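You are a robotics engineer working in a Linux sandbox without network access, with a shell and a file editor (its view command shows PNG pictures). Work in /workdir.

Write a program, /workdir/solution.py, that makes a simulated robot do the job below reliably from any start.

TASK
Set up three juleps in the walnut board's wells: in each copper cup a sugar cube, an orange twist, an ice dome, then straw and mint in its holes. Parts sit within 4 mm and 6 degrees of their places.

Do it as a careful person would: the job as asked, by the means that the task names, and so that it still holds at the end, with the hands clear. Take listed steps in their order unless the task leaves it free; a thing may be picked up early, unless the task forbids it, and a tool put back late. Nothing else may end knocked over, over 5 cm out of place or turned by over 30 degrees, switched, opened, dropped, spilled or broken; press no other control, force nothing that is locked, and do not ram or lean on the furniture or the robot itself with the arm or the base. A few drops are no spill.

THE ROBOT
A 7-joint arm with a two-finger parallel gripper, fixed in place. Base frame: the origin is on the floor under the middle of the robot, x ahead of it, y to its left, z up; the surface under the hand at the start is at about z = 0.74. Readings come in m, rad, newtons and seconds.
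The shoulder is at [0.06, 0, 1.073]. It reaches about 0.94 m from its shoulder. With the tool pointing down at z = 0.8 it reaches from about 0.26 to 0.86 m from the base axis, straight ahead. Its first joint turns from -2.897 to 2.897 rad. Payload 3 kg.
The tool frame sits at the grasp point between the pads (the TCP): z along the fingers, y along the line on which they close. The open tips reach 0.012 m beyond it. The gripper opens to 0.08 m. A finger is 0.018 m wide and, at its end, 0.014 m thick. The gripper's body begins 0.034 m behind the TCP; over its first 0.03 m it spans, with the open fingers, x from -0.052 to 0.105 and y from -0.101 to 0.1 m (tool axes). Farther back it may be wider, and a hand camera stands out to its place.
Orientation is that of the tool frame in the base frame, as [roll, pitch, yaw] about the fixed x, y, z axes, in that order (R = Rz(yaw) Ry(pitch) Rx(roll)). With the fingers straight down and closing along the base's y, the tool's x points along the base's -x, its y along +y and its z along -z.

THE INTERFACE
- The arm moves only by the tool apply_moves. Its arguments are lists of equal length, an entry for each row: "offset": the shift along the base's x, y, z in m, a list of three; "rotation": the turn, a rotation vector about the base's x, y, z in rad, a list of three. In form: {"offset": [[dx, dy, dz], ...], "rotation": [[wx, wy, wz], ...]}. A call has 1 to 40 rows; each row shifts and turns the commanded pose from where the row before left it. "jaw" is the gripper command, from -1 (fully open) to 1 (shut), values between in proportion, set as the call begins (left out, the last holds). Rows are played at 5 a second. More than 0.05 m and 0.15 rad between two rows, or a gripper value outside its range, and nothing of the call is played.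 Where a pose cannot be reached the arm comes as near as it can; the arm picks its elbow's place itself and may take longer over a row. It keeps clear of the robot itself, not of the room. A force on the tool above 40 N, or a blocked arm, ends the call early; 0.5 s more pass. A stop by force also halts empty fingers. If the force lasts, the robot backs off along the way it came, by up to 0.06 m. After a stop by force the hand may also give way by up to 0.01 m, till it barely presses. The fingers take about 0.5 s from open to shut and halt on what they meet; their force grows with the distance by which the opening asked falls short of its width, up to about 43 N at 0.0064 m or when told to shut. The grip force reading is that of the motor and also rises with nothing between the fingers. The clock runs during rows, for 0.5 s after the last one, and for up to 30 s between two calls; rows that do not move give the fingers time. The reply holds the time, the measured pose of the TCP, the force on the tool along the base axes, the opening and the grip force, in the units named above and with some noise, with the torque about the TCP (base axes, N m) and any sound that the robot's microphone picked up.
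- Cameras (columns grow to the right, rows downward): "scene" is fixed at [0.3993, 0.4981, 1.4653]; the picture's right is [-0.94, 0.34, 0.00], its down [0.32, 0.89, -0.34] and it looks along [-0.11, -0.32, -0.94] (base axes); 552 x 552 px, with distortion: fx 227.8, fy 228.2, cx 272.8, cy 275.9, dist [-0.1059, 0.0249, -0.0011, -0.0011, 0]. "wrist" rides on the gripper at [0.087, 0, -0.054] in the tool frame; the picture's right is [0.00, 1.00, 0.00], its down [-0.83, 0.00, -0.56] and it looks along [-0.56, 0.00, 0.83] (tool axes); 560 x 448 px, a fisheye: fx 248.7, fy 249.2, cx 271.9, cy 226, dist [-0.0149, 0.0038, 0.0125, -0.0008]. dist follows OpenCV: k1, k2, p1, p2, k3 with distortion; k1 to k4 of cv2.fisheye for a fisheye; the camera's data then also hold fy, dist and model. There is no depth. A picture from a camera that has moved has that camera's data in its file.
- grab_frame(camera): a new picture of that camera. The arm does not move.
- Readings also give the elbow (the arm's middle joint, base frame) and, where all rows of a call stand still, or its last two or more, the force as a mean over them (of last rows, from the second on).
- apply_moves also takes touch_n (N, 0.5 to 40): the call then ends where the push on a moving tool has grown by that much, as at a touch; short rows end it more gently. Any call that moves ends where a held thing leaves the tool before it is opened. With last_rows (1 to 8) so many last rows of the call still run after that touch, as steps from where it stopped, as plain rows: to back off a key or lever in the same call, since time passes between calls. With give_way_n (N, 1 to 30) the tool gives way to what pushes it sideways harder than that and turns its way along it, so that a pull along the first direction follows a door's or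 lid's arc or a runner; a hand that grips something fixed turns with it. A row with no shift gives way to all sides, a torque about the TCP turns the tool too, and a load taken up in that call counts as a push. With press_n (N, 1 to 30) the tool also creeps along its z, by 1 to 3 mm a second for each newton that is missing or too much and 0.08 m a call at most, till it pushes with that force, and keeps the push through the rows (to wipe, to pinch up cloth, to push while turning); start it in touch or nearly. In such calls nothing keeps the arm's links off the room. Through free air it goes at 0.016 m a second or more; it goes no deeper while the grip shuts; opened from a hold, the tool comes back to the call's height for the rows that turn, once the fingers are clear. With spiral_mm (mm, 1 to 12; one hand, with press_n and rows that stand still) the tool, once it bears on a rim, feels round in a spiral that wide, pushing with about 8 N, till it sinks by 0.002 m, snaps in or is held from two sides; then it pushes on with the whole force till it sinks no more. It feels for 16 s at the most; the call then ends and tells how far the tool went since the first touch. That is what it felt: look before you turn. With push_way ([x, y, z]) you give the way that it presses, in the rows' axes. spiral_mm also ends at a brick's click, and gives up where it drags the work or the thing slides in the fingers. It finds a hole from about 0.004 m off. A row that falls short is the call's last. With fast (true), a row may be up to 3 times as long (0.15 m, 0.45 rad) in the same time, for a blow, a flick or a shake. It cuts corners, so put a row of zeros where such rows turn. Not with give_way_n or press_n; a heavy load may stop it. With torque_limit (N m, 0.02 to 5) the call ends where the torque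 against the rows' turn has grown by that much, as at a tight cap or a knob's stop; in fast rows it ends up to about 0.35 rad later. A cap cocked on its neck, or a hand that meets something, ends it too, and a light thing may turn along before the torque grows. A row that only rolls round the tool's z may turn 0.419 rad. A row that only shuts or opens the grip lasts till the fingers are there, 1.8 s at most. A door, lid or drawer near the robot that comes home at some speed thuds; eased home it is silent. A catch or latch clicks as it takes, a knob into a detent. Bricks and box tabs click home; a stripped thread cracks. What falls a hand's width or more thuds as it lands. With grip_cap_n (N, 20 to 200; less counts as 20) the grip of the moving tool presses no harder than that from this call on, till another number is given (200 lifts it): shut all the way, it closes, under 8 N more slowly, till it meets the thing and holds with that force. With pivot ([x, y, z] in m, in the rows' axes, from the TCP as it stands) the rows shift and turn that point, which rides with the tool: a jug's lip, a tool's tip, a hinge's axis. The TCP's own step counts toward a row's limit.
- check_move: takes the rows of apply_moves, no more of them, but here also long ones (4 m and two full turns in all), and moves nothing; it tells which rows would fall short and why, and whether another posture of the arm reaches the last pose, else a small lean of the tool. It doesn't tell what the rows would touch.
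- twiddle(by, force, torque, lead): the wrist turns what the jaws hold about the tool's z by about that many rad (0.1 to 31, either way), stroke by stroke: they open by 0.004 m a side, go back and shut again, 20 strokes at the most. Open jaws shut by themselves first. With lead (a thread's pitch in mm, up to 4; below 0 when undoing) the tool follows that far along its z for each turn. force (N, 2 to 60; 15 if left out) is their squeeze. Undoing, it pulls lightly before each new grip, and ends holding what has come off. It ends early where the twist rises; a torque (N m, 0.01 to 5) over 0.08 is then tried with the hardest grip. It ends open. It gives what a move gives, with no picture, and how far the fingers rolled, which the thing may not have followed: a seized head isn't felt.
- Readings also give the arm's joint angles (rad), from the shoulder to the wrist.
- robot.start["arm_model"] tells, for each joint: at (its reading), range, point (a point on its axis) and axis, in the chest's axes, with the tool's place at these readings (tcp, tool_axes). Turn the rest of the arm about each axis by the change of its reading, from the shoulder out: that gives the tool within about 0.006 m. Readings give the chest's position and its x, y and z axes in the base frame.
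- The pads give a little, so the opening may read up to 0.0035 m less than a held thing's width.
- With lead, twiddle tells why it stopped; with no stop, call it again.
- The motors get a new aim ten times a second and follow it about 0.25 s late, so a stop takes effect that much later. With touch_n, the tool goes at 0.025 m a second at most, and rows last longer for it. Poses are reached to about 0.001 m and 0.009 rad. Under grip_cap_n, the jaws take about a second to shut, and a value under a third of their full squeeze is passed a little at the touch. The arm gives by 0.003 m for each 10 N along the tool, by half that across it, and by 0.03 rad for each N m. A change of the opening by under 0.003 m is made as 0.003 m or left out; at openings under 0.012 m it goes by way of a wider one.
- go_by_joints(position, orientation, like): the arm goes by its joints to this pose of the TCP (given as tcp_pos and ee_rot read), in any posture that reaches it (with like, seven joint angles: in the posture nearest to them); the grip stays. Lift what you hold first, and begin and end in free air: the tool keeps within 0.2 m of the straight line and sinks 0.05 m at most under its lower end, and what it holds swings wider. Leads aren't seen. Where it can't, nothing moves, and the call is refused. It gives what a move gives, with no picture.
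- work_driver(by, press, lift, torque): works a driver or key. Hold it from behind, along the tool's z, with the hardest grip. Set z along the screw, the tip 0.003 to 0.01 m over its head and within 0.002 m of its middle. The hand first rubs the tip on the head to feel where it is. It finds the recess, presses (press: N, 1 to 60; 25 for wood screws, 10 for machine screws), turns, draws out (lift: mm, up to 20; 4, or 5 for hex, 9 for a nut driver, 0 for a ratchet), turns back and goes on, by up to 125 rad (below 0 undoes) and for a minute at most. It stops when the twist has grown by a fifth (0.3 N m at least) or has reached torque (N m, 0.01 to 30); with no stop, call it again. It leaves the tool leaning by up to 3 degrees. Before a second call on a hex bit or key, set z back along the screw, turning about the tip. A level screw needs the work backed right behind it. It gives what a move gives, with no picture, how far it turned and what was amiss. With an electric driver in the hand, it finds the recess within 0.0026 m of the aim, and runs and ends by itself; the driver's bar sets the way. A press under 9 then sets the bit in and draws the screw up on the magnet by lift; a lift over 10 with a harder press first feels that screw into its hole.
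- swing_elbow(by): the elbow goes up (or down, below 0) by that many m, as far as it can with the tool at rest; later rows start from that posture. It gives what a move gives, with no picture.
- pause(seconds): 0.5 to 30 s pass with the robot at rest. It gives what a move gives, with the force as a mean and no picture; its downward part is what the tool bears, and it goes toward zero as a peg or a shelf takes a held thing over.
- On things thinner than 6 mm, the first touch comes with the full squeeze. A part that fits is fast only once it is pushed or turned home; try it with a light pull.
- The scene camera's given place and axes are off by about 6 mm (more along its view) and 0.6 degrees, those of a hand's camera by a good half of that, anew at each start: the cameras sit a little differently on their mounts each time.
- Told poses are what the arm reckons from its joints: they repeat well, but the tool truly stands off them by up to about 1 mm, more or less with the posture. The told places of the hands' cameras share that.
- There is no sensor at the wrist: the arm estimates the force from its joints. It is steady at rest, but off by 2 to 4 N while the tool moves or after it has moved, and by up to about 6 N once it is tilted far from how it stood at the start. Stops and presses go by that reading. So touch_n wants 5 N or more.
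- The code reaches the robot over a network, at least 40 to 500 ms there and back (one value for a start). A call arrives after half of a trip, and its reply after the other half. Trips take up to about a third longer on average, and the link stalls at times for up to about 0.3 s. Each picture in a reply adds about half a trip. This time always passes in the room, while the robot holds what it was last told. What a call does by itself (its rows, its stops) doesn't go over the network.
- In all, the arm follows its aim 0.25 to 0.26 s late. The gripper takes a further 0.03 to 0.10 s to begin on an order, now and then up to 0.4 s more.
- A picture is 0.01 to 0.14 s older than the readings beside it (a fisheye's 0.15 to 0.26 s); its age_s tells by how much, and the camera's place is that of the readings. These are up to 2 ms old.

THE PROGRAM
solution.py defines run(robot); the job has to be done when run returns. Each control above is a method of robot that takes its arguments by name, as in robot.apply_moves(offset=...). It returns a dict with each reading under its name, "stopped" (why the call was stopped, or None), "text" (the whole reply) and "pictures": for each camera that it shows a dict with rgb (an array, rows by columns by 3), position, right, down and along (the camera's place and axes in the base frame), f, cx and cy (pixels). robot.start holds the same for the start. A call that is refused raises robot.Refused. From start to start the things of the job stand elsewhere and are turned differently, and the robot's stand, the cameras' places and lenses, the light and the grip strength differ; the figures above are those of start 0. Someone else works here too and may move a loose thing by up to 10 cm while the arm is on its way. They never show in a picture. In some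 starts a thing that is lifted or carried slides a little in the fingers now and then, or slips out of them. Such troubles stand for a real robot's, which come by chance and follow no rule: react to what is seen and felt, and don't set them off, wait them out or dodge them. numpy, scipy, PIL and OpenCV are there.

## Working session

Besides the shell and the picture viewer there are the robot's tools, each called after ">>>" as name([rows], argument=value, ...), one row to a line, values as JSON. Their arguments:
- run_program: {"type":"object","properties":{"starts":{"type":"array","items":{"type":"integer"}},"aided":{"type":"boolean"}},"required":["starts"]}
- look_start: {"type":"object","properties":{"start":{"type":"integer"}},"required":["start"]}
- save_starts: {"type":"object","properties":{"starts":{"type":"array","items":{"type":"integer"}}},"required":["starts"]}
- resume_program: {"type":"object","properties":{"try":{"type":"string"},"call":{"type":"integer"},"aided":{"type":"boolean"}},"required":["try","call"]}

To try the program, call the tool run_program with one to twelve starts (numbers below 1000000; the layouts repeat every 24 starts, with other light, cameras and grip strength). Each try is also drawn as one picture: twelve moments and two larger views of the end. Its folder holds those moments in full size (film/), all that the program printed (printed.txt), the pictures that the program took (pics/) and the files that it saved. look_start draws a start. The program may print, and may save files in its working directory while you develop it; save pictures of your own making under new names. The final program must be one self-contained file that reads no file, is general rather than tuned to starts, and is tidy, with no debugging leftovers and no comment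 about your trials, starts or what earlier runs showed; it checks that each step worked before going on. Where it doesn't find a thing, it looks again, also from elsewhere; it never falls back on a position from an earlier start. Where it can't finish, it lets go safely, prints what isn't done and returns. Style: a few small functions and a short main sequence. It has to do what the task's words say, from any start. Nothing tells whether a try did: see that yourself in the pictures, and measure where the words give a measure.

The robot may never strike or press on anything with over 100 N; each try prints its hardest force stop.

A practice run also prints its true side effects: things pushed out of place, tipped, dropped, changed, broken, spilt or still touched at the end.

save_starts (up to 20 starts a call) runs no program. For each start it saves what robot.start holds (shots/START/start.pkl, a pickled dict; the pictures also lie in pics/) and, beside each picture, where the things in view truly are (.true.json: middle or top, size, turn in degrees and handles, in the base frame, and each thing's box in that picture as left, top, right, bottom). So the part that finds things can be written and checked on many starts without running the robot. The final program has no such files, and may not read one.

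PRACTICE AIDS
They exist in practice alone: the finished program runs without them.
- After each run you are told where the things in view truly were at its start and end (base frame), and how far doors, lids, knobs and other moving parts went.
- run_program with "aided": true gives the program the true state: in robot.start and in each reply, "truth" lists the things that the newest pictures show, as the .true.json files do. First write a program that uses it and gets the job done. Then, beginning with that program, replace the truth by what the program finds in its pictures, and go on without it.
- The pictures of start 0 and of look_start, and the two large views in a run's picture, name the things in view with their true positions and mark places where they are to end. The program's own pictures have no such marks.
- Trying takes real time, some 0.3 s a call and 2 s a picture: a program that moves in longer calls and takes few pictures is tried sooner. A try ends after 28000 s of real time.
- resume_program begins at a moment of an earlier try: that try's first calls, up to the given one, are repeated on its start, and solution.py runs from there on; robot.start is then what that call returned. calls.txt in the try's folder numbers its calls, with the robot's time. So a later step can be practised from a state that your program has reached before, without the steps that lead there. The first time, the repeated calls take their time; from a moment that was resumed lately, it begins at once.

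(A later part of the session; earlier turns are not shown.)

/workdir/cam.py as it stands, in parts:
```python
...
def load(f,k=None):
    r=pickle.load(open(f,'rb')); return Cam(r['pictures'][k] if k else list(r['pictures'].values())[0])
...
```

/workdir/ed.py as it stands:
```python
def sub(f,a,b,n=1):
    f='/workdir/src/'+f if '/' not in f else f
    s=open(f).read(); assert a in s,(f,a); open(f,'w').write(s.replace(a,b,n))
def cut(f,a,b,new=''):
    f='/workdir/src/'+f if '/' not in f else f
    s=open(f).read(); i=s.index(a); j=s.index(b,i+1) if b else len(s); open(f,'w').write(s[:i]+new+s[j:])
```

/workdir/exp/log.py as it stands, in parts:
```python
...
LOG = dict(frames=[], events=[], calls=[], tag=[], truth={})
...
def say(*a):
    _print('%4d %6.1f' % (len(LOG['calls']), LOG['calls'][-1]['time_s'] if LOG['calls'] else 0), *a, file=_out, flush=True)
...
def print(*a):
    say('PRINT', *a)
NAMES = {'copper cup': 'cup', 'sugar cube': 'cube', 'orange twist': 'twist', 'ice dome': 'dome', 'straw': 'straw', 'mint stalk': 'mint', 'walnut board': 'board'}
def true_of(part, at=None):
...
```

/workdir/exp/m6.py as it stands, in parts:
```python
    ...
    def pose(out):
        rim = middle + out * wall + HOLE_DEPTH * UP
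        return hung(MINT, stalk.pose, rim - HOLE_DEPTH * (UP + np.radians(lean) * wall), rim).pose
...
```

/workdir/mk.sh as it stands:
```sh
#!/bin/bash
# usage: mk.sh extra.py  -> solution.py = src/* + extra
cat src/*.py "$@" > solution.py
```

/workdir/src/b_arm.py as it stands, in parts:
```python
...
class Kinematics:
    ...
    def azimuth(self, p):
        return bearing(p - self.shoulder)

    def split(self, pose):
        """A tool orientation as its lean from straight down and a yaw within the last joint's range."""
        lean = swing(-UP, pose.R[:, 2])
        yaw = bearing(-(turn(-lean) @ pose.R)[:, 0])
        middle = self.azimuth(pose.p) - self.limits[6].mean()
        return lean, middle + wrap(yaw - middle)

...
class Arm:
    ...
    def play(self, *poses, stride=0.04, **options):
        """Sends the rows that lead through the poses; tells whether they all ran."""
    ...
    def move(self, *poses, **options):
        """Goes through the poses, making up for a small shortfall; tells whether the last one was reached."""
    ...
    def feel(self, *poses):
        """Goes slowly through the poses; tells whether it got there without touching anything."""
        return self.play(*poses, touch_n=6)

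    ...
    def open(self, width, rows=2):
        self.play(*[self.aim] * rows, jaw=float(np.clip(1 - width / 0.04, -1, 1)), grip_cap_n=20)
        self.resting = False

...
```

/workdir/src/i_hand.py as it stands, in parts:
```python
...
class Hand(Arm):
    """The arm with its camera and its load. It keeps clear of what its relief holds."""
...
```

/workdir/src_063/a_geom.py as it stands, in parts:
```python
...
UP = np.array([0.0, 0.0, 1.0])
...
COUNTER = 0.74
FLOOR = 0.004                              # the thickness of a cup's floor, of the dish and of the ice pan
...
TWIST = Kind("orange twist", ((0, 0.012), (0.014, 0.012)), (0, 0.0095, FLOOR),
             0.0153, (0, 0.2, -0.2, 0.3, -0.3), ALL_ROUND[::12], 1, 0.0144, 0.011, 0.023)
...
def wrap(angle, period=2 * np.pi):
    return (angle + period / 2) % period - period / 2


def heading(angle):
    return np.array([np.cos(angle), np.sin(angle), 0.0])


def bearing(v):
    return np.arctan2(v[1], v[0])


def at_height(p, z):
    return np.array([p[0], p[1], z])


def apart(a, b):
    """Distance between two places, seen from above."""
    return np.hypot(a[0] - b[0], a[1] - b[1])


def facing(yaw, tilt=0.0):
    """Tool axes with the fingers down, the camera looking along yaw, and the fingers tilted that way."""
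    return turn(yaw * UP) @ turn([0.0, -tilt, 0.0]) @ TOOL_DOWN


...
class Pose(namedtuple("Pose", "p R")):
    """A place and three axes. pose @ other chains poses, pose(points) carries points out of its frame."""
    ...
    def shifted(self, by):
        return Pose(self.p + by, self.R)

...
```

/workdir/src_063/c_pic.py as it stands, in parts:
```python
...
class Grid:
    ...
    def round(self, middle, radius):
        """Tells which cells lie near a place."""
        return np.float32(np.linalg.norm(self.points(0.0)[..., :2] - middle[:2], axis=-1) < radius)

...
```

```bash
cd /workdir && cat > exp/t1.py <<'EOF'

SPOTS = {(0.2304, 0.3809): (0.42, 0.25), (0.257, 0.3904): (0.44, 0.17), (0.4335, 0.2179): (0.36, 0.44)}
def _run(robot):
    key = min(SPOTS, key=lambda k: np.hypot(*np.subtract(k, robot.start['tcp_pos'][:2])))
    if np.hypot(*np.subtract(key, robot.start['tcp_pos'][:2])) > 0.012: return say('other layout', robot.start['tcp_pos'])
    a = Hand(robot); rng = np.random.default_rng(); spot = np.r_[SPOTS[key], COUNTER]; t0 = time.time(); out = LOG['drops'] = []
    fresh = [t for t in robot.start['truth'] if t['name'] == 'orange twist']
    def up(p, R): return Pose(at_height(p, 0.99), R)
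    def aligned(t, ends):
        az = a.joints.azimuth(np.array(t['centre'])); return az + wrap(np.radians(t['yaw']) + ends * np.pi / 2 - az - 0.5, np.pi) + 0.5
    def jaw(width, cap, rows=2): a.play(*[a.aim] * rows, jaw=float(np.clip(1 - width / 0.04, -1, 1)), grip_cap_n=cap)
    t, far, n = fresh.pop(), True, 0
    while time.time() - t0 < 420:
        c = np.array(t['centre']); rel, mode = rng.integers(4), rng.integers(2 if far else 3); deep, ends = mode == 1, mode == 2
        floor = COUNTER + FLOOR * far; W = 0.025 if ends else 0.0144
        G = Pose(at_height(c, floor + TWIST.grip - 0.0016 * deep + 0.0003 * rng.normal()), facing(aligned(t, ends)))
        a.move(*([up(*a.aim), up(*G)] if far else []), G.shifted(0.014 * UP), jaw=1 - (W + 0.0086 + 0.003 * ends) / 0.04, grip_cap_n=20)
        if not a.feel(G) and np.linalg.norm(a.pose.p - G.p) > 0.003: say('touch')
        a.open(W - 0.0034, rows=5); z = a.pose.p[2] - floor
        E = Pose(spot + 0.008 * rng.uniform(-1, 1) * heading(rng.uniform(0, 6)) + (0.0153 + 0.0892) * UP, facing(a.joints.azimuth(spot) + 0.5 + rng.uniform(-0.3, 0.3)))
        a.move(*([up(*a.aim), up(*E)] if far else [a.aim.shifted(0.02 * UP)]), E, E, E, E); far = False; lean = a.pose.R[2, :2] * 1e3
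        near = lambda T, p: min([q for q in T if q['name'] == 'orange twist'], key=lambda q: apart(np.array(q['centre']), p), default=None)
        h = near(robot.grab_frame(camera='wrist')['truth'], spot); w, f = a.width, a.squeeze
        [lambda: jaw(W + 0.005, 20, 4), lambda: jaw(0.05, 20, 4), lambda: jaw(0.06, 200, 4), lambda: jaw(W + 0.0021, 20, 4)][rel]()
        w2 = a.width
        u = near(robot.grab_frame(camera='wrist')['truth'], spot)
        if u is None or apart(np.array(u['centre']), spot) > 0.07:
            say('lost')
            if not fresh: break
            t, far = fresh.pop(), True; continue
        if h and h['centre'][2] > 0.8 and u['centre'][2] < 0.76:
            d = (np.array(u['centre']) - h['centre']) @ a.pose.R * 1e3
            out.append((rel, mode, z * 1e3, w * 1e3, f, t['tilt'], h['tilt'], u['tilt'], d[0], d[1], (u['yaw'] - h['yaw'] + 180) % 360 - 180, w2 * 1e3, *lean, len(fresh), (h['yaw'] - np.degrees(bearing(a.pose.R[:, 0])) + 180) % 360 - 180))
            say('DROP', np.array(out[-1]))
        else: say('no drop', mode, h, u)
        t = u
EOF
./mk.sh exp/log.py exp/t1.py; sed -n 70,200p exp/log.py | tail -25; python3 - <<'EOF'
import pickle,glob
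for s in (144,145,154,72,73,82,120,121,130,96,97,106,0,1,10,24,25,34,48):
    for f in sorted(glob.glob(f'/workdir/runs/*_start{s}/log.pkl'))[-1:]:
        L=pickle.load(open(f,'rb')); print(s,L['start']['tcp_pos'] if 'start' in L else None)
EOF
```

```text
traced('feel_in', lambda r, *a: r or say('   CAUGHT'))

def _contents(r, c, well, pictures):
    fl = c.floor(well)
    for p in r:
        pl = c.place(p.kind, well)
        say('   see', p.kind.name, 'q %.2f' % p.quality, versus(p), 'err', (p.foot - pl.p) @ pl.R[:, :2] * 1e3, '%.1f' % np.degrees(wrap(p.yaw - bearing(pl.R[:, 0]), 2 * np.pi / p.kind.turns)), 'lens', fl.inverse()(pictures[-1].place) * 1e3)
    LOG['events'].append(('see', len(LOG['frames']), len(pictures), tuple(fl), [(p.kind.name, tuple(p.pose), p.quality) for p in r], [t for t in LOG['T'] if apart(t['centre'], fl.p) < 0.03]))
traced('contents', _contents, Counter)
def _poke(r, hand, axes, floor, s, e):
    X = lambda z: '-' if z is None else '%.1f,%.1f' % (z.real * 1e3, z.imag * 1e3)
    say('   poke', X(s), X(e), 'did', X(r[0]), X(r[1]))
    LOG['events'].append(('poke', len(LOG['frames']), s, e, r, tuple(floor)))
traced('learn', lambda r, n, *a: say('   learn %.1f,%.1f +-%.1f' % (n.offsets.mean().real * 1e3, n.offsets.mean().imag * 1e3, n.offsets.std() * 1e3)), Nudger)
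traced('unwind', lambda r, h, *a: say('   UNWIND'), Hand)
traced('poke', _poke)
traced('poker', lambda r, pl, stalk, seat: say('   poker', stalk.middle * 1e3, '%.1f' % r[0]), Planner)
traced('nudge')
traced('rake', lambda r, c, stalk: say('   RAKED', stalk.middle * 1e3))
traced('raking', lambda r, pl, stalk: say('   raking', stalk.middle * 1e3, '%.1f' % r[0], r[1] and (r[1][-1] - r[1][0]) * 1e3), Planner)
traced('follow_board', lambda r, c: say('   board', versus(c.board)), Counter)
traced('dome_offset', lambda r, *a: say('   dome off', r[:2] * 1e3))
traced('slide_of', lambda r, *a: abs(r) > 0.0008 and say('   slide %.1f' % (r * 1e3)))
traced('pinch_leaves', lambda r, h, *a: say('   leaves', r, '%.1f %.1f' % (h.width * 1e3, h.squeeze)), Hand)
traced('search', lambda r, c, kinds, *a: len(kinds) > 1 or say('   searched', [(p.middle * 1e3, round(p.way[2], 2), round(p.quality, 2)) for p in c.loose if p.kind in kinds]), Counter)
144 [0.2304, 0.3809, 1.0584]
145 [0.257, 0.3904, 1.071]
154 [0.4335, 0.2179, 1.0472]
72 [0.4525, 0.1472, 1.0275]
73 [0.001, 0.4051, 1.0766]
82 [0.3665, 0.3181, 1.0166]
121 [0.4311, 0.2223, 1.0416]
106 [0.3694, -0.2381, 1.0181]
48 [0.3942, 0.2063, 0.992]
```

```bash
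cd /workdir && python3 - <<'EOF'
import pickle,glob
for s in (144,72,48,145,73,121,154,82,106):
    for f in sorted(glob.glob(f'/workdir/runs/*_start{s}/log.pkl'))[-1:]:
        L=pickle.load(open(f,'rb')); T=L['start'].get('truth',[]); print(s,[(t['name'][:6],t['centre'],t['yaw']) for t in T if 'board' in t['name'] or 'twist' in t['name']])
EOF
grep -n "_run" -A12 exp/log.py | head -50
```

```text
144 [('walnut', [0.359, 0.505, 0.751], -45.0), ('orange', [0.546, 0.284, 0.751], -53.0), ('orange', [0.581, 0.316, 0.751], -47.0), ('orange', [0.615, 0.348, 0.751], -41.0)]
72 [('walnut', [0.359, 0.505, 0.751], -45.0), ('orange', [0.546, 0.284, 0.751], -53.0), ('orange', [0.581, 0.316, 0.751], -47.0), ('orange', [0.615, 0.348, 0.751], -41.0)]
48 [('walnut', [0.359, 0.505, 0.751], -45.0), ('orange', [0.546, 0.284, 0.751], -53.0), ('orange', [0.581, 0.316, 0.751], -47.0), ('orange', [0.615, 0.348, 0.751], -41.0)]
145 [('walnut', [0.346, 0.516, 0.751], -45.0), ('orange', [0.52, 0.326, 0.751], -44.0), ('orange', [0.548, 0.363, 0.751], -38.0), ('orange', [0.577, 0.4, 0.751], -32.0)]
73 [('walnut', [0.346, 0.516, 0.751], -45.0), ('orange', [0.52, 0.326, 0.751], -44.0), ('orange', [0.548, 0.363, 0.751], -38.0), ('orange', [0.577, 0.4, 0.751], -32.0)]
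121 [('walnut', [0.346, 0.516, 0.751], -45.0), ('orange', [0.52, 0.326, 0.751], -44.0), ('orange', [0.548, 0.363, 0.751], -38.0), ('orange', [0.577, 0.4, 0.751], -32.0)]
154 [('walnut', [0.461, 0.079, 0.751], 7.0), ('orange', [0.553, -0.109, 0.751], -92.0), ('orange', [0.6, -0.106, 0.751], -86.0), ('orange', [0.647, -0.103, 0.751], -80.0)]
82 [('walnut', [0.461, 0.079, 0.751], 7.0), ('orange', [0.553, -0.109, 0.751], -92.0), ('orange', [0.6, -0.106, 0.751], -86.0), ('orange', [0.647, -0.103, 0.751], -80.0)]
106 [('walnut', [0.461, 0.079, 0.751], 7.0), ('orange', [0.553, -0.109, 0.751], -92.0), ('orange', [0.6, -0.106, 0.751], -86.0), ('orange', [0.647, -0.103, 0.751], -80.0)]
80:_run = run
81-def run(robot):
82-    t = time.time()
83:    try: _run(Spy(robot))
84-    except Exception: say(traceback.format_exc()); _print('CRASH')
85-    say('END real %.0f' % (time.time() - t))
86-    c = LOG.pop('counter', None)
87-    if c: LOG.update(middle=c.middle, far=c.far, fixed=c.hand.relief.fixed, counter_map=c.hand.relief.counter, seats={(k.name, w): tuple(c.seat(k, w)) for k in KINDS[1:] for w in range(3) if c.host(k, w)})
88-    LOG['sights'] = c and c.hand.sights
89-    LOG['start'] = {k: v for k, v in robot.start.items() if k != 'pictures'}
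90-    pickle.dump(LOG, open('log.pkl', 'wb'))
91-traced('fit_well', lambda r, pic, seat: say('   well', ((r.p - seat.p) @ pic.tool.R * 1e3)[:2]))
92-traced('edge_in', lambda r, *a: r or say('   CAUGHT'))
93-traced('feel_in', lambda r, *a: r or say('   CAUGHT'))
94-
95-def _contents(r, c, well, pictures):
```

```bash
cd /workdir && python3 - <<'EOF'
from ed import *
sub('exp/t1.py',"SPOTS = {(0.2304, 0.3809): (0.42, 0.25), (0.257, 0.3904): (0.44, 0.17), (0.4335, 0.2179): (0.36, 0.44)}","SPOTS = {(0.581, 0.316): (0.42, 0.25), (0.548, 0.363): (0.44, 0.17), (0.6, -0.106): (0.36, 0.44)}")
cut('exp/t1.py',"    key = min(","    a = Hand(robot)","""    key = [k for k in SPOTS for t in robot.start['truth'] if t['name'] == 'orange twist' and np.hypot(*np.subtract(k, t['centre'][:2])) < 0.003]
    if not key: return say('other layout', robot.start['truth'])
    key = key[0]
""")
EOF
sed -n 1,12p exp/t1.py; ./mk.sh exp/log.py exp/t1.py; python3 -c "import solution"
```

```text
SPOTS = {(0.581, 0.316): (0.42, 0.25), (0.548, 0.363): (0.44, 0.17), (0.6, -0.106): (0.36, 0.44)}
def _run(robot):
    key = [k for k in SPOTS for t in robot.start['truth'] if t['name'] == 'orange twist' and np.hypot(*np.subtract(k, t['centre'][:2])) < 0.003]
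    if not key: return say('other layout', robot.start['truth'])
    key = key[0]
    a = Hand(robot); rng = np.random.default_rng(); spot = np.r_[SPOTS[key], COUNTER]; t0 = time.time(); out = LOG['drops'] = []
    fresh = [t for t in robot.start['truth'] if t['name'] == 'orange twist']
    def up(p, R): return Pose(at_height(p, 0.99), R)
    def aligned(t, ends):
        az = a.joints.azimuth(np.array(t['centre'])); return az + wrap(np.radians(t['yaw']) + ends * np.pi / 2 - az - 0.5, np.pi) + 0.5
    def jaw(width, cap, rows=2): a.play(*[a.aim] * rows, jaw=float(np.clip(1 - width / 0.04, -1, 1)), grip_cap_n=cap)
```

>>> run_program(starts=[144,145,154,72,73,82,48,121,106,24,25,34], aided=true)

```text
start 144: the program ran to its end; ended at 567 s after 400 calls; force stops 0; side effects: none; picture: runs/065_start144/film.png
truly, at the start (base frame, m): walnut serving board middle [0.359, 0.505, 0.751], turned -45.0 degrees; copper julep cup middle [0.257, 0.393, 0.787], turned 1.0 degrees; white sugar cube middle [0.515, 0.318, 0.751], turned -47.0 degrees; orange twist middle [0.546, 0.284, 0.751], turned -53.0 degrees; crushed ice dome middle [0.389, 0.632, 0.784], turned -44.0 degrees; black paper straw middle [0.626, 0.495, 0.808], turned -40.0 degrees; mint stalk middle [0.386, 0.177, 0.749], turned 53.0 degrees; copper julep cup middle [0.07, 0.505, 0.787], turned -133.0 degrees; white sugar cube middle [0.549, 0.35, 0.751], turned -40.0 degrees; orange twist middle [0.581, 0.316, 0.751], turned -47.0 degrees; crushed ice dome middle [0.452, 0.571, 0.784], turned -44.0 degrees; black paper straw middle [0.664, 0.463, 0.808], turned -40.0 degrees; mint stalk middle [0.751, 0.5, 0.749], turned -64.0 degrees; copper julep cup middle [0.338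, 0.747, 0.787], turned -44.0 degrees; white sugar cube middle [0.584, 0.382, 0.751], turned -33.0 degrees; orange twist middle [0.615, 0.348, 0.751], turned -41.0 degrees
truly, at the end (base frame, m): walnut serving board middle [0.359, 0.505, 0.751], turned -45.0 degrees; copper julep cup middle [0.257, 0.393, 0.787], turned 1.0 degrees; white sugar cube middle [0.515, 0.319, 0.751], turned -47.0 degrees; orange twist middle [0.423, 0.252, 0.761], turned -114.0 degrees; crushed ice dome middle [0.389, 0.632, 0.784], turned -44.0 degrees; black paper straw middle [0.626, 0.495, 0.808], turned -40.0 degrees; mint stalk middle [0.386, 0.177, 0.749], turned 53.0 degrees; copper julep cup middle [0.07, 0.505, 0.787], turned -133.0 degrees; white sugar cube middle [0.55, 0.351, 0.751], turned -40.0 degrees; orange twist middle [0.38, 0.278, 0.747], turned -119.0 degrees; crushed ice dome middle [0.452, 0.571, 0.784], turned -44.0 degrees; black paper straw middle [0.664, 0.463, 0.808], turned -40.0 degrees; mint stalk middle [0.751, 0.5, 0.749], turned -64.0 degrees; copper julep cup middle [0.338, 0.747, 0.787], turned -44.0 degrees; white sugar cube middle [0.584, 0.383, 0.751], turned -33.0 degrees; orange twist middle [0.425, 0.252, 0.747], turned 147.0 degrees

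start 145: the program ran to its end; ended at 331 s after 206 calls; force stops 5, the hardest at 46 N; side effects: none; picture: runs/065_start145/film.png
truly, at the start (base frame, m): walnut serving board middle [0.346, 0.516, 0.751], turned -45.0 degrees; copper julep cup middle [0.128, 0.607, 0.787], turned -133.0 degrees; white sugar cube middle [0.483, 0.354, 0.751], turned -38.0 degrees; orange twist middle [0.52, 0.326, 0.751], turned -44.0 degrees; crushed ice dome middle [0.327, 0.692, 0.784], turned -46.0 degrees; black paper straw middle [0.593, 0.544, 0.808], turned -45.0 degrees; mint stalk middle [0.361, 0.283, 0.749], turned -71.0 degrees; copper julep cup middle [0.327, 0.833, 0.787], turned -37.0 degrees; white sugar cube middle [0.512, 0.391, 0.751], turned -31.0 degrees; orange twist middle [0.548, 0.363, 0.751], turned -38.0 degrees; crushed ice dome middle [0.389, 0.629, 0.784], turned -46.0 degrees; black paper straw middle [0.629, 0.508, 0.808], turned -45.0 degrees; mint stalk middle [0.27, 0.414, 0.749], turned -160.0 degrees; copper julep cup middle [0.433, 0.734, 0.787], turned 125.0 degrees; white sugar cube middle [0.541, 0.428, 0.751], turned -24.0 degrees; orange twist middle [0.577, 0.4, 0.751], turned -32.0 degrees
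truly, at the end (base frame, m):

start 154: the program ran to its end; ended at 509 s after 362 calls; force stops 1, the hardest at 40 N; side effects: none; picture: runs/065_start154/film.png
truly, at the start (base frame, m): walnut serving board middle [0.461, 0.079, 0.751], turned 7.0 degrees; copper julep cup middle [0.528, 0.343, 0.787], turned 29.0 degrees; white sugar cube middle [0.55, -0.063, 0.751], turned -86.0 degrees; orange twist middle [0.553, -0.109, 0.751], turned -92.0 degrees; crushed ice dome middle [0.68, 0.223, 0.784], turned -90.0 degrees; black paper straw middle [0.77, -0.058, 0.808], turned -82.0 degrees; mint stalk middle [0.59, 0.252, 0.749], turned -61.0 degrees; copper julep cup middle [0.443, 0.244, 0.787], turned 143.0 degrees; white sugar cube middle [0.597, -0.06, 0.751], turned -79.0 degrees; orange twist middle [0.6, -0.106, 0.751], turned -86.0 degrees; crushed ice dome middle [0.68, 0.135, 0.784], turned -90.0 degrees; black paper straw middle [0.777, -0.108, 0.808], turned -82.0 degrees; mint stalk middle [0.402, -0.078, 0.749], turned -89.0 degrees; copper julep cup middle [0.777, 0.204, 0.787], turned 91.0 degrees; white sugar cube middle [0.644, -0.057, 0.751], turned -72.0 degrees; orange twist middle [0.647, -0.103, 0.751], turned -80.0 degrees
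truly, at the end (base frame, m):

start 72: the program ran to its end; ended at 597 s after 342 calls; force stops 0; side effects: none; picture: runs/065_start72/film.png
truly, at the start (base frame, m): walnut serving board middle [0.359, 0.505, 0.751], turned -45.0 degrees; copper julep cup middle [0.257, 0.393, 0.787], turned 1.0 degrees; white sugar cube middle [0.515, 0.318, 0.751], turned -47.0 degrees; orange twist middle [0.546, 0.284, 0.751], turned -53.0 degrees; crushed ice dome middle [0.389, 0.632, 0.784], turned -44.0 degrees; black paper straw middle [0.626, 0.495, 0.808], turned -40.0 degrees; mint stalk middle [0.386, 0.177, 0.749], turned 53.0 degrees; copper julep cup middle [0.07, 0.505, 0.787], turned -133.0 degrees; white sugar cube middle [0.549, 0.35, 0.751], turned -40.0 degrees; orange twist middle [0.581, 0.316, 0.751], turned -47.0 degrees; crushed ice dome middle [0.452, 0.571, 0.784], turned -44.0 degrees; black paper straw middle [0.664, 0.463, 0.808], turned -40.0 degrees; mint stalk middle [0.751, 0.5, 0.749], turned -64.0 degrees; copper julep cup middle [0.338, 0.747, 0.787], turned -44.0 degrees; white sugar cube middle [0.584, 0.382, 0.751], turned -33.0 degrees; orange twist middle [0.615, 0.348, 0.751], turned -41.0 degrees
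truly, at the end (base frame, m):

start 73: the program ran to its end; ended at 558 s after 381 calls; force stops 0; side effects: none; picture: runs/065_start73/film.png
truly, at the start (base frame, m): walnut serving board middle [0.346, 0.516, 0.751], turned -45.0 degrees; copper julep cup middle [0.128, 0.607, 0.787], turned -133.0 degrees; white sugar cube middle [0.483, 0.354, 0.751], turned -38.0 degrees; orange twist middle [0.52, 0.326, 0.751], turned -44.0 degrees; crushed ice dome middle [0.327, 0.692, 0.784], turned -46.0 degrees; black paper straw middle [0.593, 0.544, 0.808], turned -45.0 degrees; mint stalk middle [0.361, 0.283, 0.749], turned -71.0 degrees; copper julep cup middle [0.327, 0.833, 0.787], turned -37.0 degrees; white sugar cube middle [0.512, 0.391, 0.751], turned -31.0 degrees; orange twist middle [0.548, 0.363, 0.751], turned -38.0 degrees; crushed ice dome middle [0.389, 0.629, 0.784], turned -46.0 degrees; black paper straw middle [0.629, 0.508, 0.808], turned -45.0 degrees; mint stalk middle [0.27, 0.414, 0.749], turned -160.0 degrees; copper julep cup middle [0.433, 0.734, 0.787], turned 125.0 degrees; white sugar cube middle [0.541, 0.428, 0.751], turned -24.0 degrees; orange twist middle [0.577, 0.4, 0.751], turned -32.0 degrees
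truly, at the end (base frame, m): walnut serving board middle [0.346, 0.516, 0.751], turned -45.0 degrees; copper julep cup middle [0.128, 0.607, 0.787], turned -133.0 degrees; white sugar cube middle [0.483, 0.353, 0.751], turned -38.0 degrees; orange twist middle [0.519, 0.325, 0.751], turned -44.0 degrees; crushed ice dome middle [0.327, 0.692, 0.784], turned -46.0 degrees; black paper straw middle [0.593, 0.544, 0.808], turned -45.0 degrees; mint stalk middle [0.361, 0.283, 0.749], turned -71.0 degrees; copper julep cup middle [0.327, 0.833, 0.787], turned -37.0 degrees; white sugar cube middle [0.512, 0.391, 0.751], turned -31.0 degrees; orange twist middle [0.548, 0.362, 0.751], turned -38.0 degrees; crushed ice dome middle [0.389, 0.629, 0.784], turned -46.0 degrees; black paper straw middle [0.629, 0.508, 0.808], turned -45.0 degrees; mint stalk middle [0.27, 0.414, 0.749], turned -160.0 degrees; copper julep cup middle [0.433, 0.734, 0.787], turned 125.0 degrees; white sugar cube middle [0.54, 0.428, 0.751], turned -24.0 degrees; orange twist middle [0.438, 0.175, 0.747], turned 42.0 degrees

start 82: the program ran to its end; ended at 565 s after 405 calls; force stops 0; side effects: none; picture: runs/065_start82/film.png
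truly, at the start (base frame, m): walnut serving board middle [0.461, 0.079, 0.751], turned 7.0 degrees; copper julep cup middle [0.528, 0.343, 0.787], turned 29.0 degrees; white sugar cube middle [0.55, -0.063, 0.751], turned -86.0 degrees; orange twist middle [0.553, -0.109, 0.751], turned -92.0 degrees; crushed ice dome middle [0.68, 0.223, 0.784], turned -90.0 degrees; black paper straw middle [0.77, -0.058, 0.808], turned -82.0 degrees; mint stalk middle [0.59, 0.252, 0.749], turned -61.0 degrees; copper julep cup middle [0.443, 0.244, 0.787], turned 143.0 degrees; white sugar cube middle [0.597, -0.06, 0.751], turned -79.0 degrees; orange twist middle [0.6, -0.106, 0.751], turned -86.0 degrees; crushed ice dome middle [0.68, 0.135, 0.784], turned -90.0 degrees; black paper straw middle [0.777, -0.108, 0.808], turned -82.0 degrees; mint stalk middle [0.402, -0.078, 0.749], turned -89.0 degrees; copper julep cup middle [0.777, 0.204, 0.787], turned 91.0 degrees; white sugar cube middle [0.644, -0.057, 0.751], turned -72.0 degrees; orange twist middle [0.647, -0.103, 0.751], turned -80.0 degrees
truly, at the end (base frame, m): walnut serving board middle [0.461, 0.079, 0.751], turned 7.0 degrees; copper julep cup middle [0.528, 0.343, 0.787], turned 29.0 degrees; white sugar cube middle [0.55, -0.063, 0.751], turned -86.0 degrees; orange twist middle [0.553, -0.109, 0.751], turned -92.0 degrees; crushed ice dome middle [0.68, 0.223, 0.784], turned -90.0 degrees; black paper straw middle [0.77, -0.058, 0.808], turned -82.0 degrees; mint stalk middle [0.59, 0.252, 0.749], turned -61.0 degrees; copper julep cup middle [0.443, 0.244, 0.787], turned 143.0 degrees; white sugar cube middle [0.597, -0.06, 0.751], turned -79.0 degrees; orange twist middle [0.6, -0.106, 0.751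], turned -86.0 degrees; crushed ice dome middle [0.68, 0.135, 0.784], turned -90.0 degrees; black paper straw middle [0.777, -0.108, 0.808], turned -82.0 degrees; mint stalk middle [0.402, -0.078, 0.749], turned -89.0 degrees; copper julep cup middle [0.777, 0.204, 0.787], turned 91.0 degrees; white sugar cube middle [0.644, -0.057, 0.751], turned -72.0 degrees; orange twist middle [0.359, 0.441, 0.747], turned -175.0 degrees

start 48: the program ran to its end; ended at 334 s after 235 calls; force stops 0; side effects: none; picture: runs/065_start48/film.png
truly, at the start (base frame, m): walnut serving board middle [0.359, 0.505, 0.751], turned -45.0 degrees; copper julep cup middle [0.257, 0.393, 0.787], turned 1.0 degrees; white sugar cube middle [0.515, 0.318, 0.751], turned -47.0 degrees; orange twist middle [0.546, 0.284, 0.751], turned -53.0 degrees; crushed ice dome middle [0.389, 0.632, 0.784], turned -44.0 degrees; black paper straw middle [0.626, 0.495, 0.808], turned -40.0 degrees; mint stalk middle [0.386, 0.177, 0.749], turned 53.0 degrees; copper julep cup middle [0.07, 0.505, 0.787], turned -133.0 degrees; white sugar cube middle [0.549, 0.35, 0.751], turned -40.0 degrees; orange twist middle [0.581, 0.316, 0.751], turned -47.0 degrees; crushed ice dome middle [0.452, 0.571, 0.784], turned -44.0 degrees; black paper straw middle [0.664, 0.463, 0.808], turned -40.0 degrees; mint stalk middle [0.751, 0.5, 0.749], turned -64.0 degrees; copper julep cup middle [0.338, 0.747, 0.787], turned -44.0 degrees; white sugar cube middle [0.584, 0.382, 0.751], turned -33.0 degrees; orange twist middle [0.615, 0.348, 0.751], turned -41.0 degrees
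truly, at the end (base frame, m):

start 121: the program ran to its end; ended at 148 s after 106 calls; force stops 0; side effects: none; picture: runs/065_start121/film.png
truly, at the start (base frame, m): walnut serving board middle [0.346, 0.516, 0.751], turned -45.0 degrees; copper julep cup middle [0.128, 0.607, 0.787], turned -133.0 degrees; white sugar cube middle [0.483, 0.354, 0.751], turned -38.0 degrees; orange twist middle [0.52, 0.326, 0.751], turned -44.0 degrees; crushed ice dome middle [0.327, 0.692, 0.784], turned -46.0 degrees; black paper straw middle [0.593, 0.544, 0.808], turned -45.0 degrees; mint stalk middle [0.361, 0.283, 0.749], turned -71.0 degrees; copper julep cup middle [0.327, 0.833, 0.787], turned -37.0 degrees; white sugar cube middle [0.512, 0.391, 0.751], turned -31.0 degrees; orange twist middle [0.548, 0.363, 0.751], turned -38.0 degrees; crushed ice dome middle [0.389, 0.629, 0.784], turned -46.0 degrees; black paper straw middle [0.629, 0.508, 0.808], turned -45.0 degrees; mint stalk middle [0.27, 0.414, 0.749], turned -160.0 degrees; copper julep cup middle [0.433, 0.734, 0.787], turned 125.0 degrees; white sugar cube middle [0.541, 0.428, 0.751], turned -24.0 degrees; orange twist middle [0.577, 0.4, 0.751], turned -32.0 degrees
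truly, at the end (base frame, m):

start 106: the program ran to its end; ended at 443 s after 320 calls; force stops 0; side effects: none; picture: runs/065_start106/film.png
truly, at the start (base frame, m): walnut serving board middle [0.461, 0.079, 0.751], turned 7.0 degrees; copper julep cup middle [0.528, 0.343, 0.787], turned 29.0 degrees; white sugar cube middle [0.55, -0.063, 0.751], turned -86.0 degrees; orange twist middle [0.553, -0.109, 0.751], turned -92.0 degrees; crushed ice dome middle [0.68, 0.223, 0.784], turned -90.0 degrees; black paper straw middle [0.77, -0.058, 0.808], turned -82.0 degrees; mint stalk middle [0.59, 0.252, 0.749], turned -61.0 degrees; copper julep cup middle [0.443, 0.244, 0.787], turned 142.0 degrees; white sugar cube middle [0.597, -0.06, 0.751], turned -79.0 degrees; orange twist middle [0.6, -0.106, 0.751], turned -86.0 degrees; crushed ice dome middle [0.68, 0.135, 0.784], turned -90.0 degrees; black paper straw middle [0.777, -0.108, 0.808], turned -82.0 degrees; mint stalk middle [0.402, -0.078, 0.749], turned -89.0 degrees; copper julep cup middle [0.777, 0.204, 0.787], turned 91.0 degrees; white sugar cube middle [0.644, -0.057, 0.751], turned -72.0 degrees; orange twist middle [0.647, -0.103, 0.751], turned -80.0 degrees
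truly, at the end (base frame, m):

start 24: the program ran to its end; ended at 133 s after 77 calls; force stops 0; side effects: none; picture: runs/065_start24/film.png
truly, at the start (base frame, m): walnut serving board middle [0.359, 0.505, 0.751], turned -45.0 degrees; copper julep cup middle [0.257, 0.393, 0.787], turned 1.0 degrees; white sugar cube middle [0.515, 0.318, 0.751], turned -47.0 degrees; orange twist middle [0.546, 0.284, 0.751], turned -53.0 degrees; crushed ice dome middle [0.389, 0.632, 0.784], turned -44.0 degrees; black paper straw middle [0.626, 0.495, 0.808], turned -40.0 degrees; mint stalk middle [0.386, 0.177, 0.749], turned 53.0 degrees; copper julep cup middle [0.07, 0.505, 0.787], turned -133.0 degrees; white sugar cube middle [0.549, 0.35, 0.751], turned -40.0 degrees; orange twist middle [0.581, 0.316, 0.751], turned -47.0 degrees; crushed ice dome middle [0.452, 0.571, 0.784], turned -44.0 degrees; black paper straw middle [0.664, 0.463, 0.808], turned -40.0 degrees; mint stalk middle [0.751, 0.5, 0.749], turned -64.0 degrees; copper julep cup middle [0.338, 0.747, 0.787], turned -44.0 degrees; white sugar cube middle [0.584, 0.382, 0.751], turned -33.0 degrees; orange twist middle [0.615, 0.348, 0.751], turned -41.0 degrees
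truly, at the end (base frame, m):

start 25: the program ran to its end; ended at 149 s after 70 calls; force stops 0; side effects: none; picture: runs/065_start25/film.png
truly, at the start (base frame, m): walnut serving board middle [0.346, 0.516, 0.751], turned -45.0 degrees; copper julep cup middle [0.128, 0.607, 0.787], turned -133.0 degrees; white sugar cube middle [0.483, 0.354, 0.751], turned -38.0 degrees; orange twist middle [0.52, 0.326, 0.751], turned -44.0 degrees; crushed ice dome middle [0.327, 0.692, 0.784], turned -46.0 degrees; black paper straw middle [0.593, 0.544, 0.808], turned -45.0 degrees; mint stalk middle [0.361, 0.283, 0.749], turned -71.0 degrees; copper julep cup middle [0.327, 0.833, 0.787], turned -37.0 degrees; white sugar cube middle [0.512, 0.391, 0.751], turned -31.0 degrees; orange twist middle [0.548, 0.363, 0.751], turned -38.0 degrees; crushed ice dome middle [0.389, 0.629, 0.784], turned -46.0 degrees; black paper straw middle [0.629, 0.508, 0.808], turned -45.0 degrees; mint stalk middle [0.27, 0.414, 0.749], turned -160.0 degrees; copper julep cup middle [0.433, 0.734, 0.787], turned 125.0 degrees; white sugar cube middle [0.541, 0.428, 0.751], turned -24.0 degrees; orange twist middle [0.577, 0.4, 0.751], turned -32.0 degrees
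truly, at the end (base frame, m):

start 34: the program ran to its end; ended at 495 s after 344 calls; force stops 0; side effects: jl twist2 broken; picture: runs/065_start34/film.png
truly, at the start (base frame, m): walnut serving board middle [0.461, 0.079, 0.751], turned 7.0 degrees; copper julep cup middle [0.528, 0.343, 0.787], turned 29.0 degrees; white sugar cube middle [0.55, -0.063, 0.751], turned -86.0 degrees; orange twist middle [0.553, -0.109, 0.751], turned -92.0 degrees; crushed ice dome middle [0.68, 0.223, 0.784], turned -90.0 degrees; black paper straw middle [0.77, -0.058, 0.808], turned -82.0 degrees; mint stalk middle [0.59, 0.252, 0.749], turned -61.0 degrees; copper julep cup middle [0.443, 0.244, 0.787], turned 143.0 degrees; white sugar cube middle [0.597, -0.06, 0.751], turned -79.0 degrees; orange twist middle [0.6, -0.106, 0.751], turned -86.0 degrees; crushed ice dome middle [0.68, 0.135, 0.784], turned -90.0 degrees; black paper straw middle [0.777, -0.108, 0.808], turned -82.0 degrees; mint stalk middle [0.402, -0.078, 0.749], turned -89.0 degrees; copper julep cup middle [0.777, 0.204, 0.787], turned 91.0 degrees; white sugar cube middle [0.644, -0.057, 0.751], turned -72.0 degrees; orange twist middle [0.647, -0.103, 0.751], turned -80.0 degrees
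truly, at the end (base frame, m): walnut serving board middle [0.461, 0.079, 0.751], turned 7.0 degrees; copper julep cup middle [0.528, 0.343, 0.787], turned 29.0 degrees; white sugar cube middle [0.55, -0.063, 0.751], turned -86.0 degrees; orange twist middle [0.553, -0.109, 0.751], turned -93.0 degrees; crushed ice dome middle [0.68, 0.223, 0.784], turned -90.0 degrees; black paper straw middle [0.77, -0.058, 0.808], turned -82.0 degrees; mint stalk middle [0.59, 0.252, 0.749], turned -61.0 degrees; copper julep cup middle [0.443, 0.244, 0.787], turned 143.0 degrees; white sugar cube middle [0.597, -0.06, 0.751], turned -79.0 degrees; orange twist middle [0.6, -0.106, 0.751], turned -87.0 degrees; crushed ice dome middle [0.68, 0.135, 0.784], turned -90.0 degrees; black paper straw middle [0.777, -0.108, 0.808], turned -82.0 degrees; mint stalk middle [0.402, -0.078, 0.749], turned -89.0 degrees; copper julep cup middle [0.777, 0.204, 0.787], turned 91.0 degrees; white sugar cube middle [0.644, -0.057, 0.751], turned -73.0 degrees; orange twist middle [0.361, 0.436, 0.743], turned 93.0 degrees
```

```bash
cd /workdir; cat > t204.py <<'EOF'
from dev import *
A=[]
for d in sorted(glob.glob('runs/065_*')):
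    L=pickle.load(open(d+'/log.pkl','rb')); D=L.get('drops',[])
    A+=[(*x,int(d.split('start')[1])) for x in D]; print(d[5:],len(D),end='; ')
A=np.array(A); print(len(A))
# rel, mode, z, w, f, t tilt, h tilt, u tilt, dx, dy, dyaw, w2, lean0, lean1, fresh, yaw
roll=(np.abs(A[:,7]-A[:,6])>20)
for m in range(3):
    for r in range(4):
        s=(A[:,0]==r)&(A[:,1]==m)
        g=s&~roll
        print(['side','deep','ends'][m],['+5','50','60f','+2'][r],'n',s.sum(),'rolled',roll[s].sum(),'| from flat',(s&(A[:,6]<10)).sum(),roll[s&(A[:,6]<10)].sum(),'|dx|',np.percentile(np.abs(A[g,8]),[50,90]) if g.any() else '','|dy|',np.percentile(np.abs(A[g,9]),[50,90]) if g.any() else '','yaw',np.percentile(np.abs(A[g,10]),[50,90]) if g.any() else '','w %.1f f %.1f'%(np.median(A[s,3]),np.median(A[s,4])) if s.any() else '')
print(A[roll].round(1))
EOF
python3 t204.py
```

```text
065_start106 38; 065_start121 12; 065_start144 52; 065_start145 21; 065_start154 47; 065_start24 7; 065_start25 7; 065_start34 7; 065_start48 29; 065_start72 47; 065_start73 54; 065_start82 57; 378
side +5 n 26 rolled 3 | from flat 9 0 |dx| [0.27 0.63] |dy| [0.14 0.7 ] yaw [0. 0.] w 14.3 f 14.4
side 50 n 32 rolled 3 | from flat 12 0 |dx| [0.27 0.99] |dy| [0.32 0.77] yaw [0. 1.] w 14.5 f 13.2
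side 60f n 40 rolled 5 | from flat 18 1 |dx| [0.18 0.55] |dy| [0.14 0.64] yaw [0. 1.] w 14.3 f 14.2
side +2 n 37 rolled 2 | from flat 20 0 |dx| [0.26 0.44] |dy| [0.14 0.48] yaw [0. 1.] w 14.4 f 13.5
deep +5 n 38 rolled 4 | from flat 21 1 |dx| [0.27 0.75] |dy| [0.2  0.51] yaw [0. 2.] w 14.4 f 14.9
deep 50 n 37 rolled 8 | from flat 20 4 |dx| [0.27 0.83] |dy| [0.24 0.57] yaw [0.  1.4] w 14.4 f 14.5
deep 60f n 31 rolled 7 | from flat 16 1 |dx| [0.27 0.88] |dy| [0.15 0.51] yaw [0.  1.7] w 14.4 f 13.7
deep +2 n 32 rolled 6 | from flat 18 1 |dx| [0.18 0.65] |dy| [0.18 0.5 ] yaw [0. 2.] w 14.6 f 14.2
ends +5 n 23 rolled 0 | from flat 12 0 |dx| [0.18 1.13] |dy| [0.5  1.13] yaw [0. 1.] w 23.1 f 5.5
ends 50 n 34 rolled 0 | from flat 14 0 |dx| [0.27 0.63] |dy| [0.14 0.85] yaw [0. 1.] w 23.1 f 5.1
ends 60f n 27 rolled 1 | from flat 15 1 |dx| [0.27 0.74] |dy| [0.23 0.91] yaw [0. 1.] w 23.2 f 5.2
ends +2 n 21 rolled 1 | from flat 13 0 |dx| [0.27 1.14] |dy| [0.32 1.65] yaw [0. 1.] w 23.1 f 5.7
[[   2.     0.    13.6   14.4   18.5    0.     3.   120.     0.6   31.     0.    60.1   -3.     1.6    2.  -180.   106. ]
 [   2.     1.    13.9   14.5   19.1  120.   120.    60.     0.2  -40.7    0.    59.5   -3.     7.6    2.  -179.9  106. ]
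 [   3.     1.    13.7   14.5   18.6   60.    60.   180.    -0.7   31.4    0.    16.3   -2.    -1.6    2.   179.8  106. ]
 [   1.     1.    13.7   14.5   18.1  180.   180.    60.    -4.5   13.    56.    49.6    4.     1.6    1.   179.6  106. ]
 [   0.     1.    13.7   14.5   18.5   60.    59.   180.    -0.    16.5   -2.    19.5   -2.    -3.6    1.    -0.3  106. ]
 [   1.     1.    13.2   14.6   17.8    0.     1.    60.     1.4   42.3   -3.    49.6   -5.     1.6    2.    -0.2  121. ]
 [   3.     0.    15.1   13.8   14.8   60.    41.   180.     0.2  -18.8    0.    16.6   -3.     3.6    2.    -0.3  121. ]
 [   2.     0.    15.1   13.8   10.3  120.    99.   180.    -0.1  -12.     0.    60.2    3.     3.6    2.    -0.   144. ]
 [   1.     0.    15.    14.    13.2  180.   163.    60.    -1.5  -19.9    0.    50.     7.     3.6    2.     0.4  144. ]
 [   2.     1.    12.7   14.3   10.8   60.    76.   180.    -2.9   18.     4.    59.7   -2.     1.6    2.    -0.1  144. ]
 [   3.     0.    13.9   14.9   12.4  180.   177.   120.    -4.3  -12.4    3.    15.9   -0.     1.6    1.   179.7  144. ]
 [   1.     1.    13.4   15.1   13.4  120.   120.    60.     0.6  -40.1    0.    50.    -2.     1.6    1.     0.1  144. ]
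 [   2.     1.    13.7   14.6   12.5   60.    66.   172.    -0.8   32.6   -3.    59.9    4.     5.6    1.     0.1  144. ]
 [   1.     0.    14.9   13.9   11.2    0.    19.   120.     2.3   18.6    0.    49.8    0.    -1.6    2.    -0.5  145. ]
 [   1.     0.    13.6   14.9   14.4  120.   120.     0.    -1.5  -16.2    2.    49.8   -2.    -3.6    2.    -0.5  145. ]
 [   3.     2.    15.    23.1    5.8   95.    95.   120.    -3.4   -0.5    0.    27.1   -2.     3.6    0.   -89.8  145. ]
 [   3.     1.    13.3   15.    12.3    0.     0.   120.    -0.2   32.3    0.    17.8   -5.    -3.6    2.  -179.6  154. ]
 [   3.     1.    13.3   14.7   12.5  120.   118.    60.    -0.3   27.4   -1.    16.5    3.     0.4    2.     0.5  154. ]
 [   2.     1.    13.2   14.7   12.1   60.    61.   120.     0.5   24.    -1.    59.8   -2.     3.6    2.    -0.6  154. ]
 [   1.     1.    12.9   14.3   10.2  120.   134.    60.    -0.4   24.9    3.    50.4    0.     1.6    2.     0.6  154. ]
 [   2.     0.    14.5   13.9    7.6   60.    92.   120.    14.2    3.6   -3.    59.6    2.     1.6    2.    -0.9  154. ]
 [   1.     1.    13.1   14.7   12.1  180.   180.   120.    -4.7  -13.3    1.    49.7    2.    -0.4    1.    -0.3  154. ]
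 [   2.     1.    13.6   13.9   13.7    0.    20.   120.    -0.2   19.2    0.    59.6   -2.    -1.6    2.    -0.2   24. ]
 [   1.     1.    13.5   14.7   11.9    0.     4.    60.    -1.7  -41.7    1.    49.6    3.     5.6    2.    -0.    34. ]
 [   2.     0.    15.6   13.2   15.2    0.    24.     0.     0.1    3.6    0.    60.4    2.     5.6    2.     0.4   48. ]
 [   1.     1.    13.9   14.6   14.5    0.     0.    60.     0.7   40.5    0.    49.6   -7.     3.6    2.     0.    72. ]
 [   0.     0.    14.1   14.6   12.4   60.    61.     0.    -2.8   -9.4    4.    19.4    4.    -5.6    2.   179.1   72. ]
 [   2.     1.    13.3   13.9   10.7    0.    43.   180.    -0.4   17.6   -1.    60.2    2.     5.6    2.  -179.2   72. ]
 [   1.     1.    14.    14.3   12.9    0.     0.   120.     0.6  -31.4    0.    49.7    0.    -5.6    2.     0.1   73. ]
 [   0.     1.    13.2   14.    13.4  120.   107.     0.     0.2   17.7    0.    18.9   -2.     1.6    2.   179.5   73. ]
 [   0.     0.    13.9   14.3   13.4    0.    10.   180.     0.2   24.9    0.    19.2   -0.    -1.6    2.   179.8   73. ]
 [   2.     0.    16.    14.3   13.2  180.   179.   120.    -0.1   -9.     0.    60.2    6.     3.6    2.   179.8   73. ]
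 [   3.     1.    13.3   14.7   14.6  120.   120.     0.     0.9   35.3   -1.    16.4   -5.    -3.6    2.  -179.6   73. ]
 [   2.     1.    13.8   14.3   15.7    0.     0.   120.    -0.    31.2    0.    59.8   -4.    -1.6    2.   179.5   73. ]
 [   0.     1.    13.5   14.7   15.6  120.   120.     0.     2.7   32.2    0.    19.6   -4.     1.6    2.    -0.2   73. ]
 [   2.     2.    14.5   23.1    5.4    0.     0.    60.   -45.2   -0.4   -2.    60.2   -2.    -1.6    2.   -90.    73. ]
 [   0.     1.    13.6   14.4   14.9    0.     0.   120.     0.6  -31.2   -2.    19.5    4.    -1.6    2.  -179.    82. ]
 [   3.     1.    12.8   14.4   14.6  120.   120.    60.    -0.2  -23.1    1.    15.6   -5.     1.6    2.    -0.3   82. ]
 [   3.     1.    12.8   14.4   12.7   60.    45.   120.     0.2   26.1    1.    15.2   -2.    -0.6    2.    -0.9   82. ]
 [   0.     0.    15.    14.4   14.2  120.   121.     0.    -0.   -14.9    0.    19.5   -2.     3.6    2.   179.8   82. ]]
```

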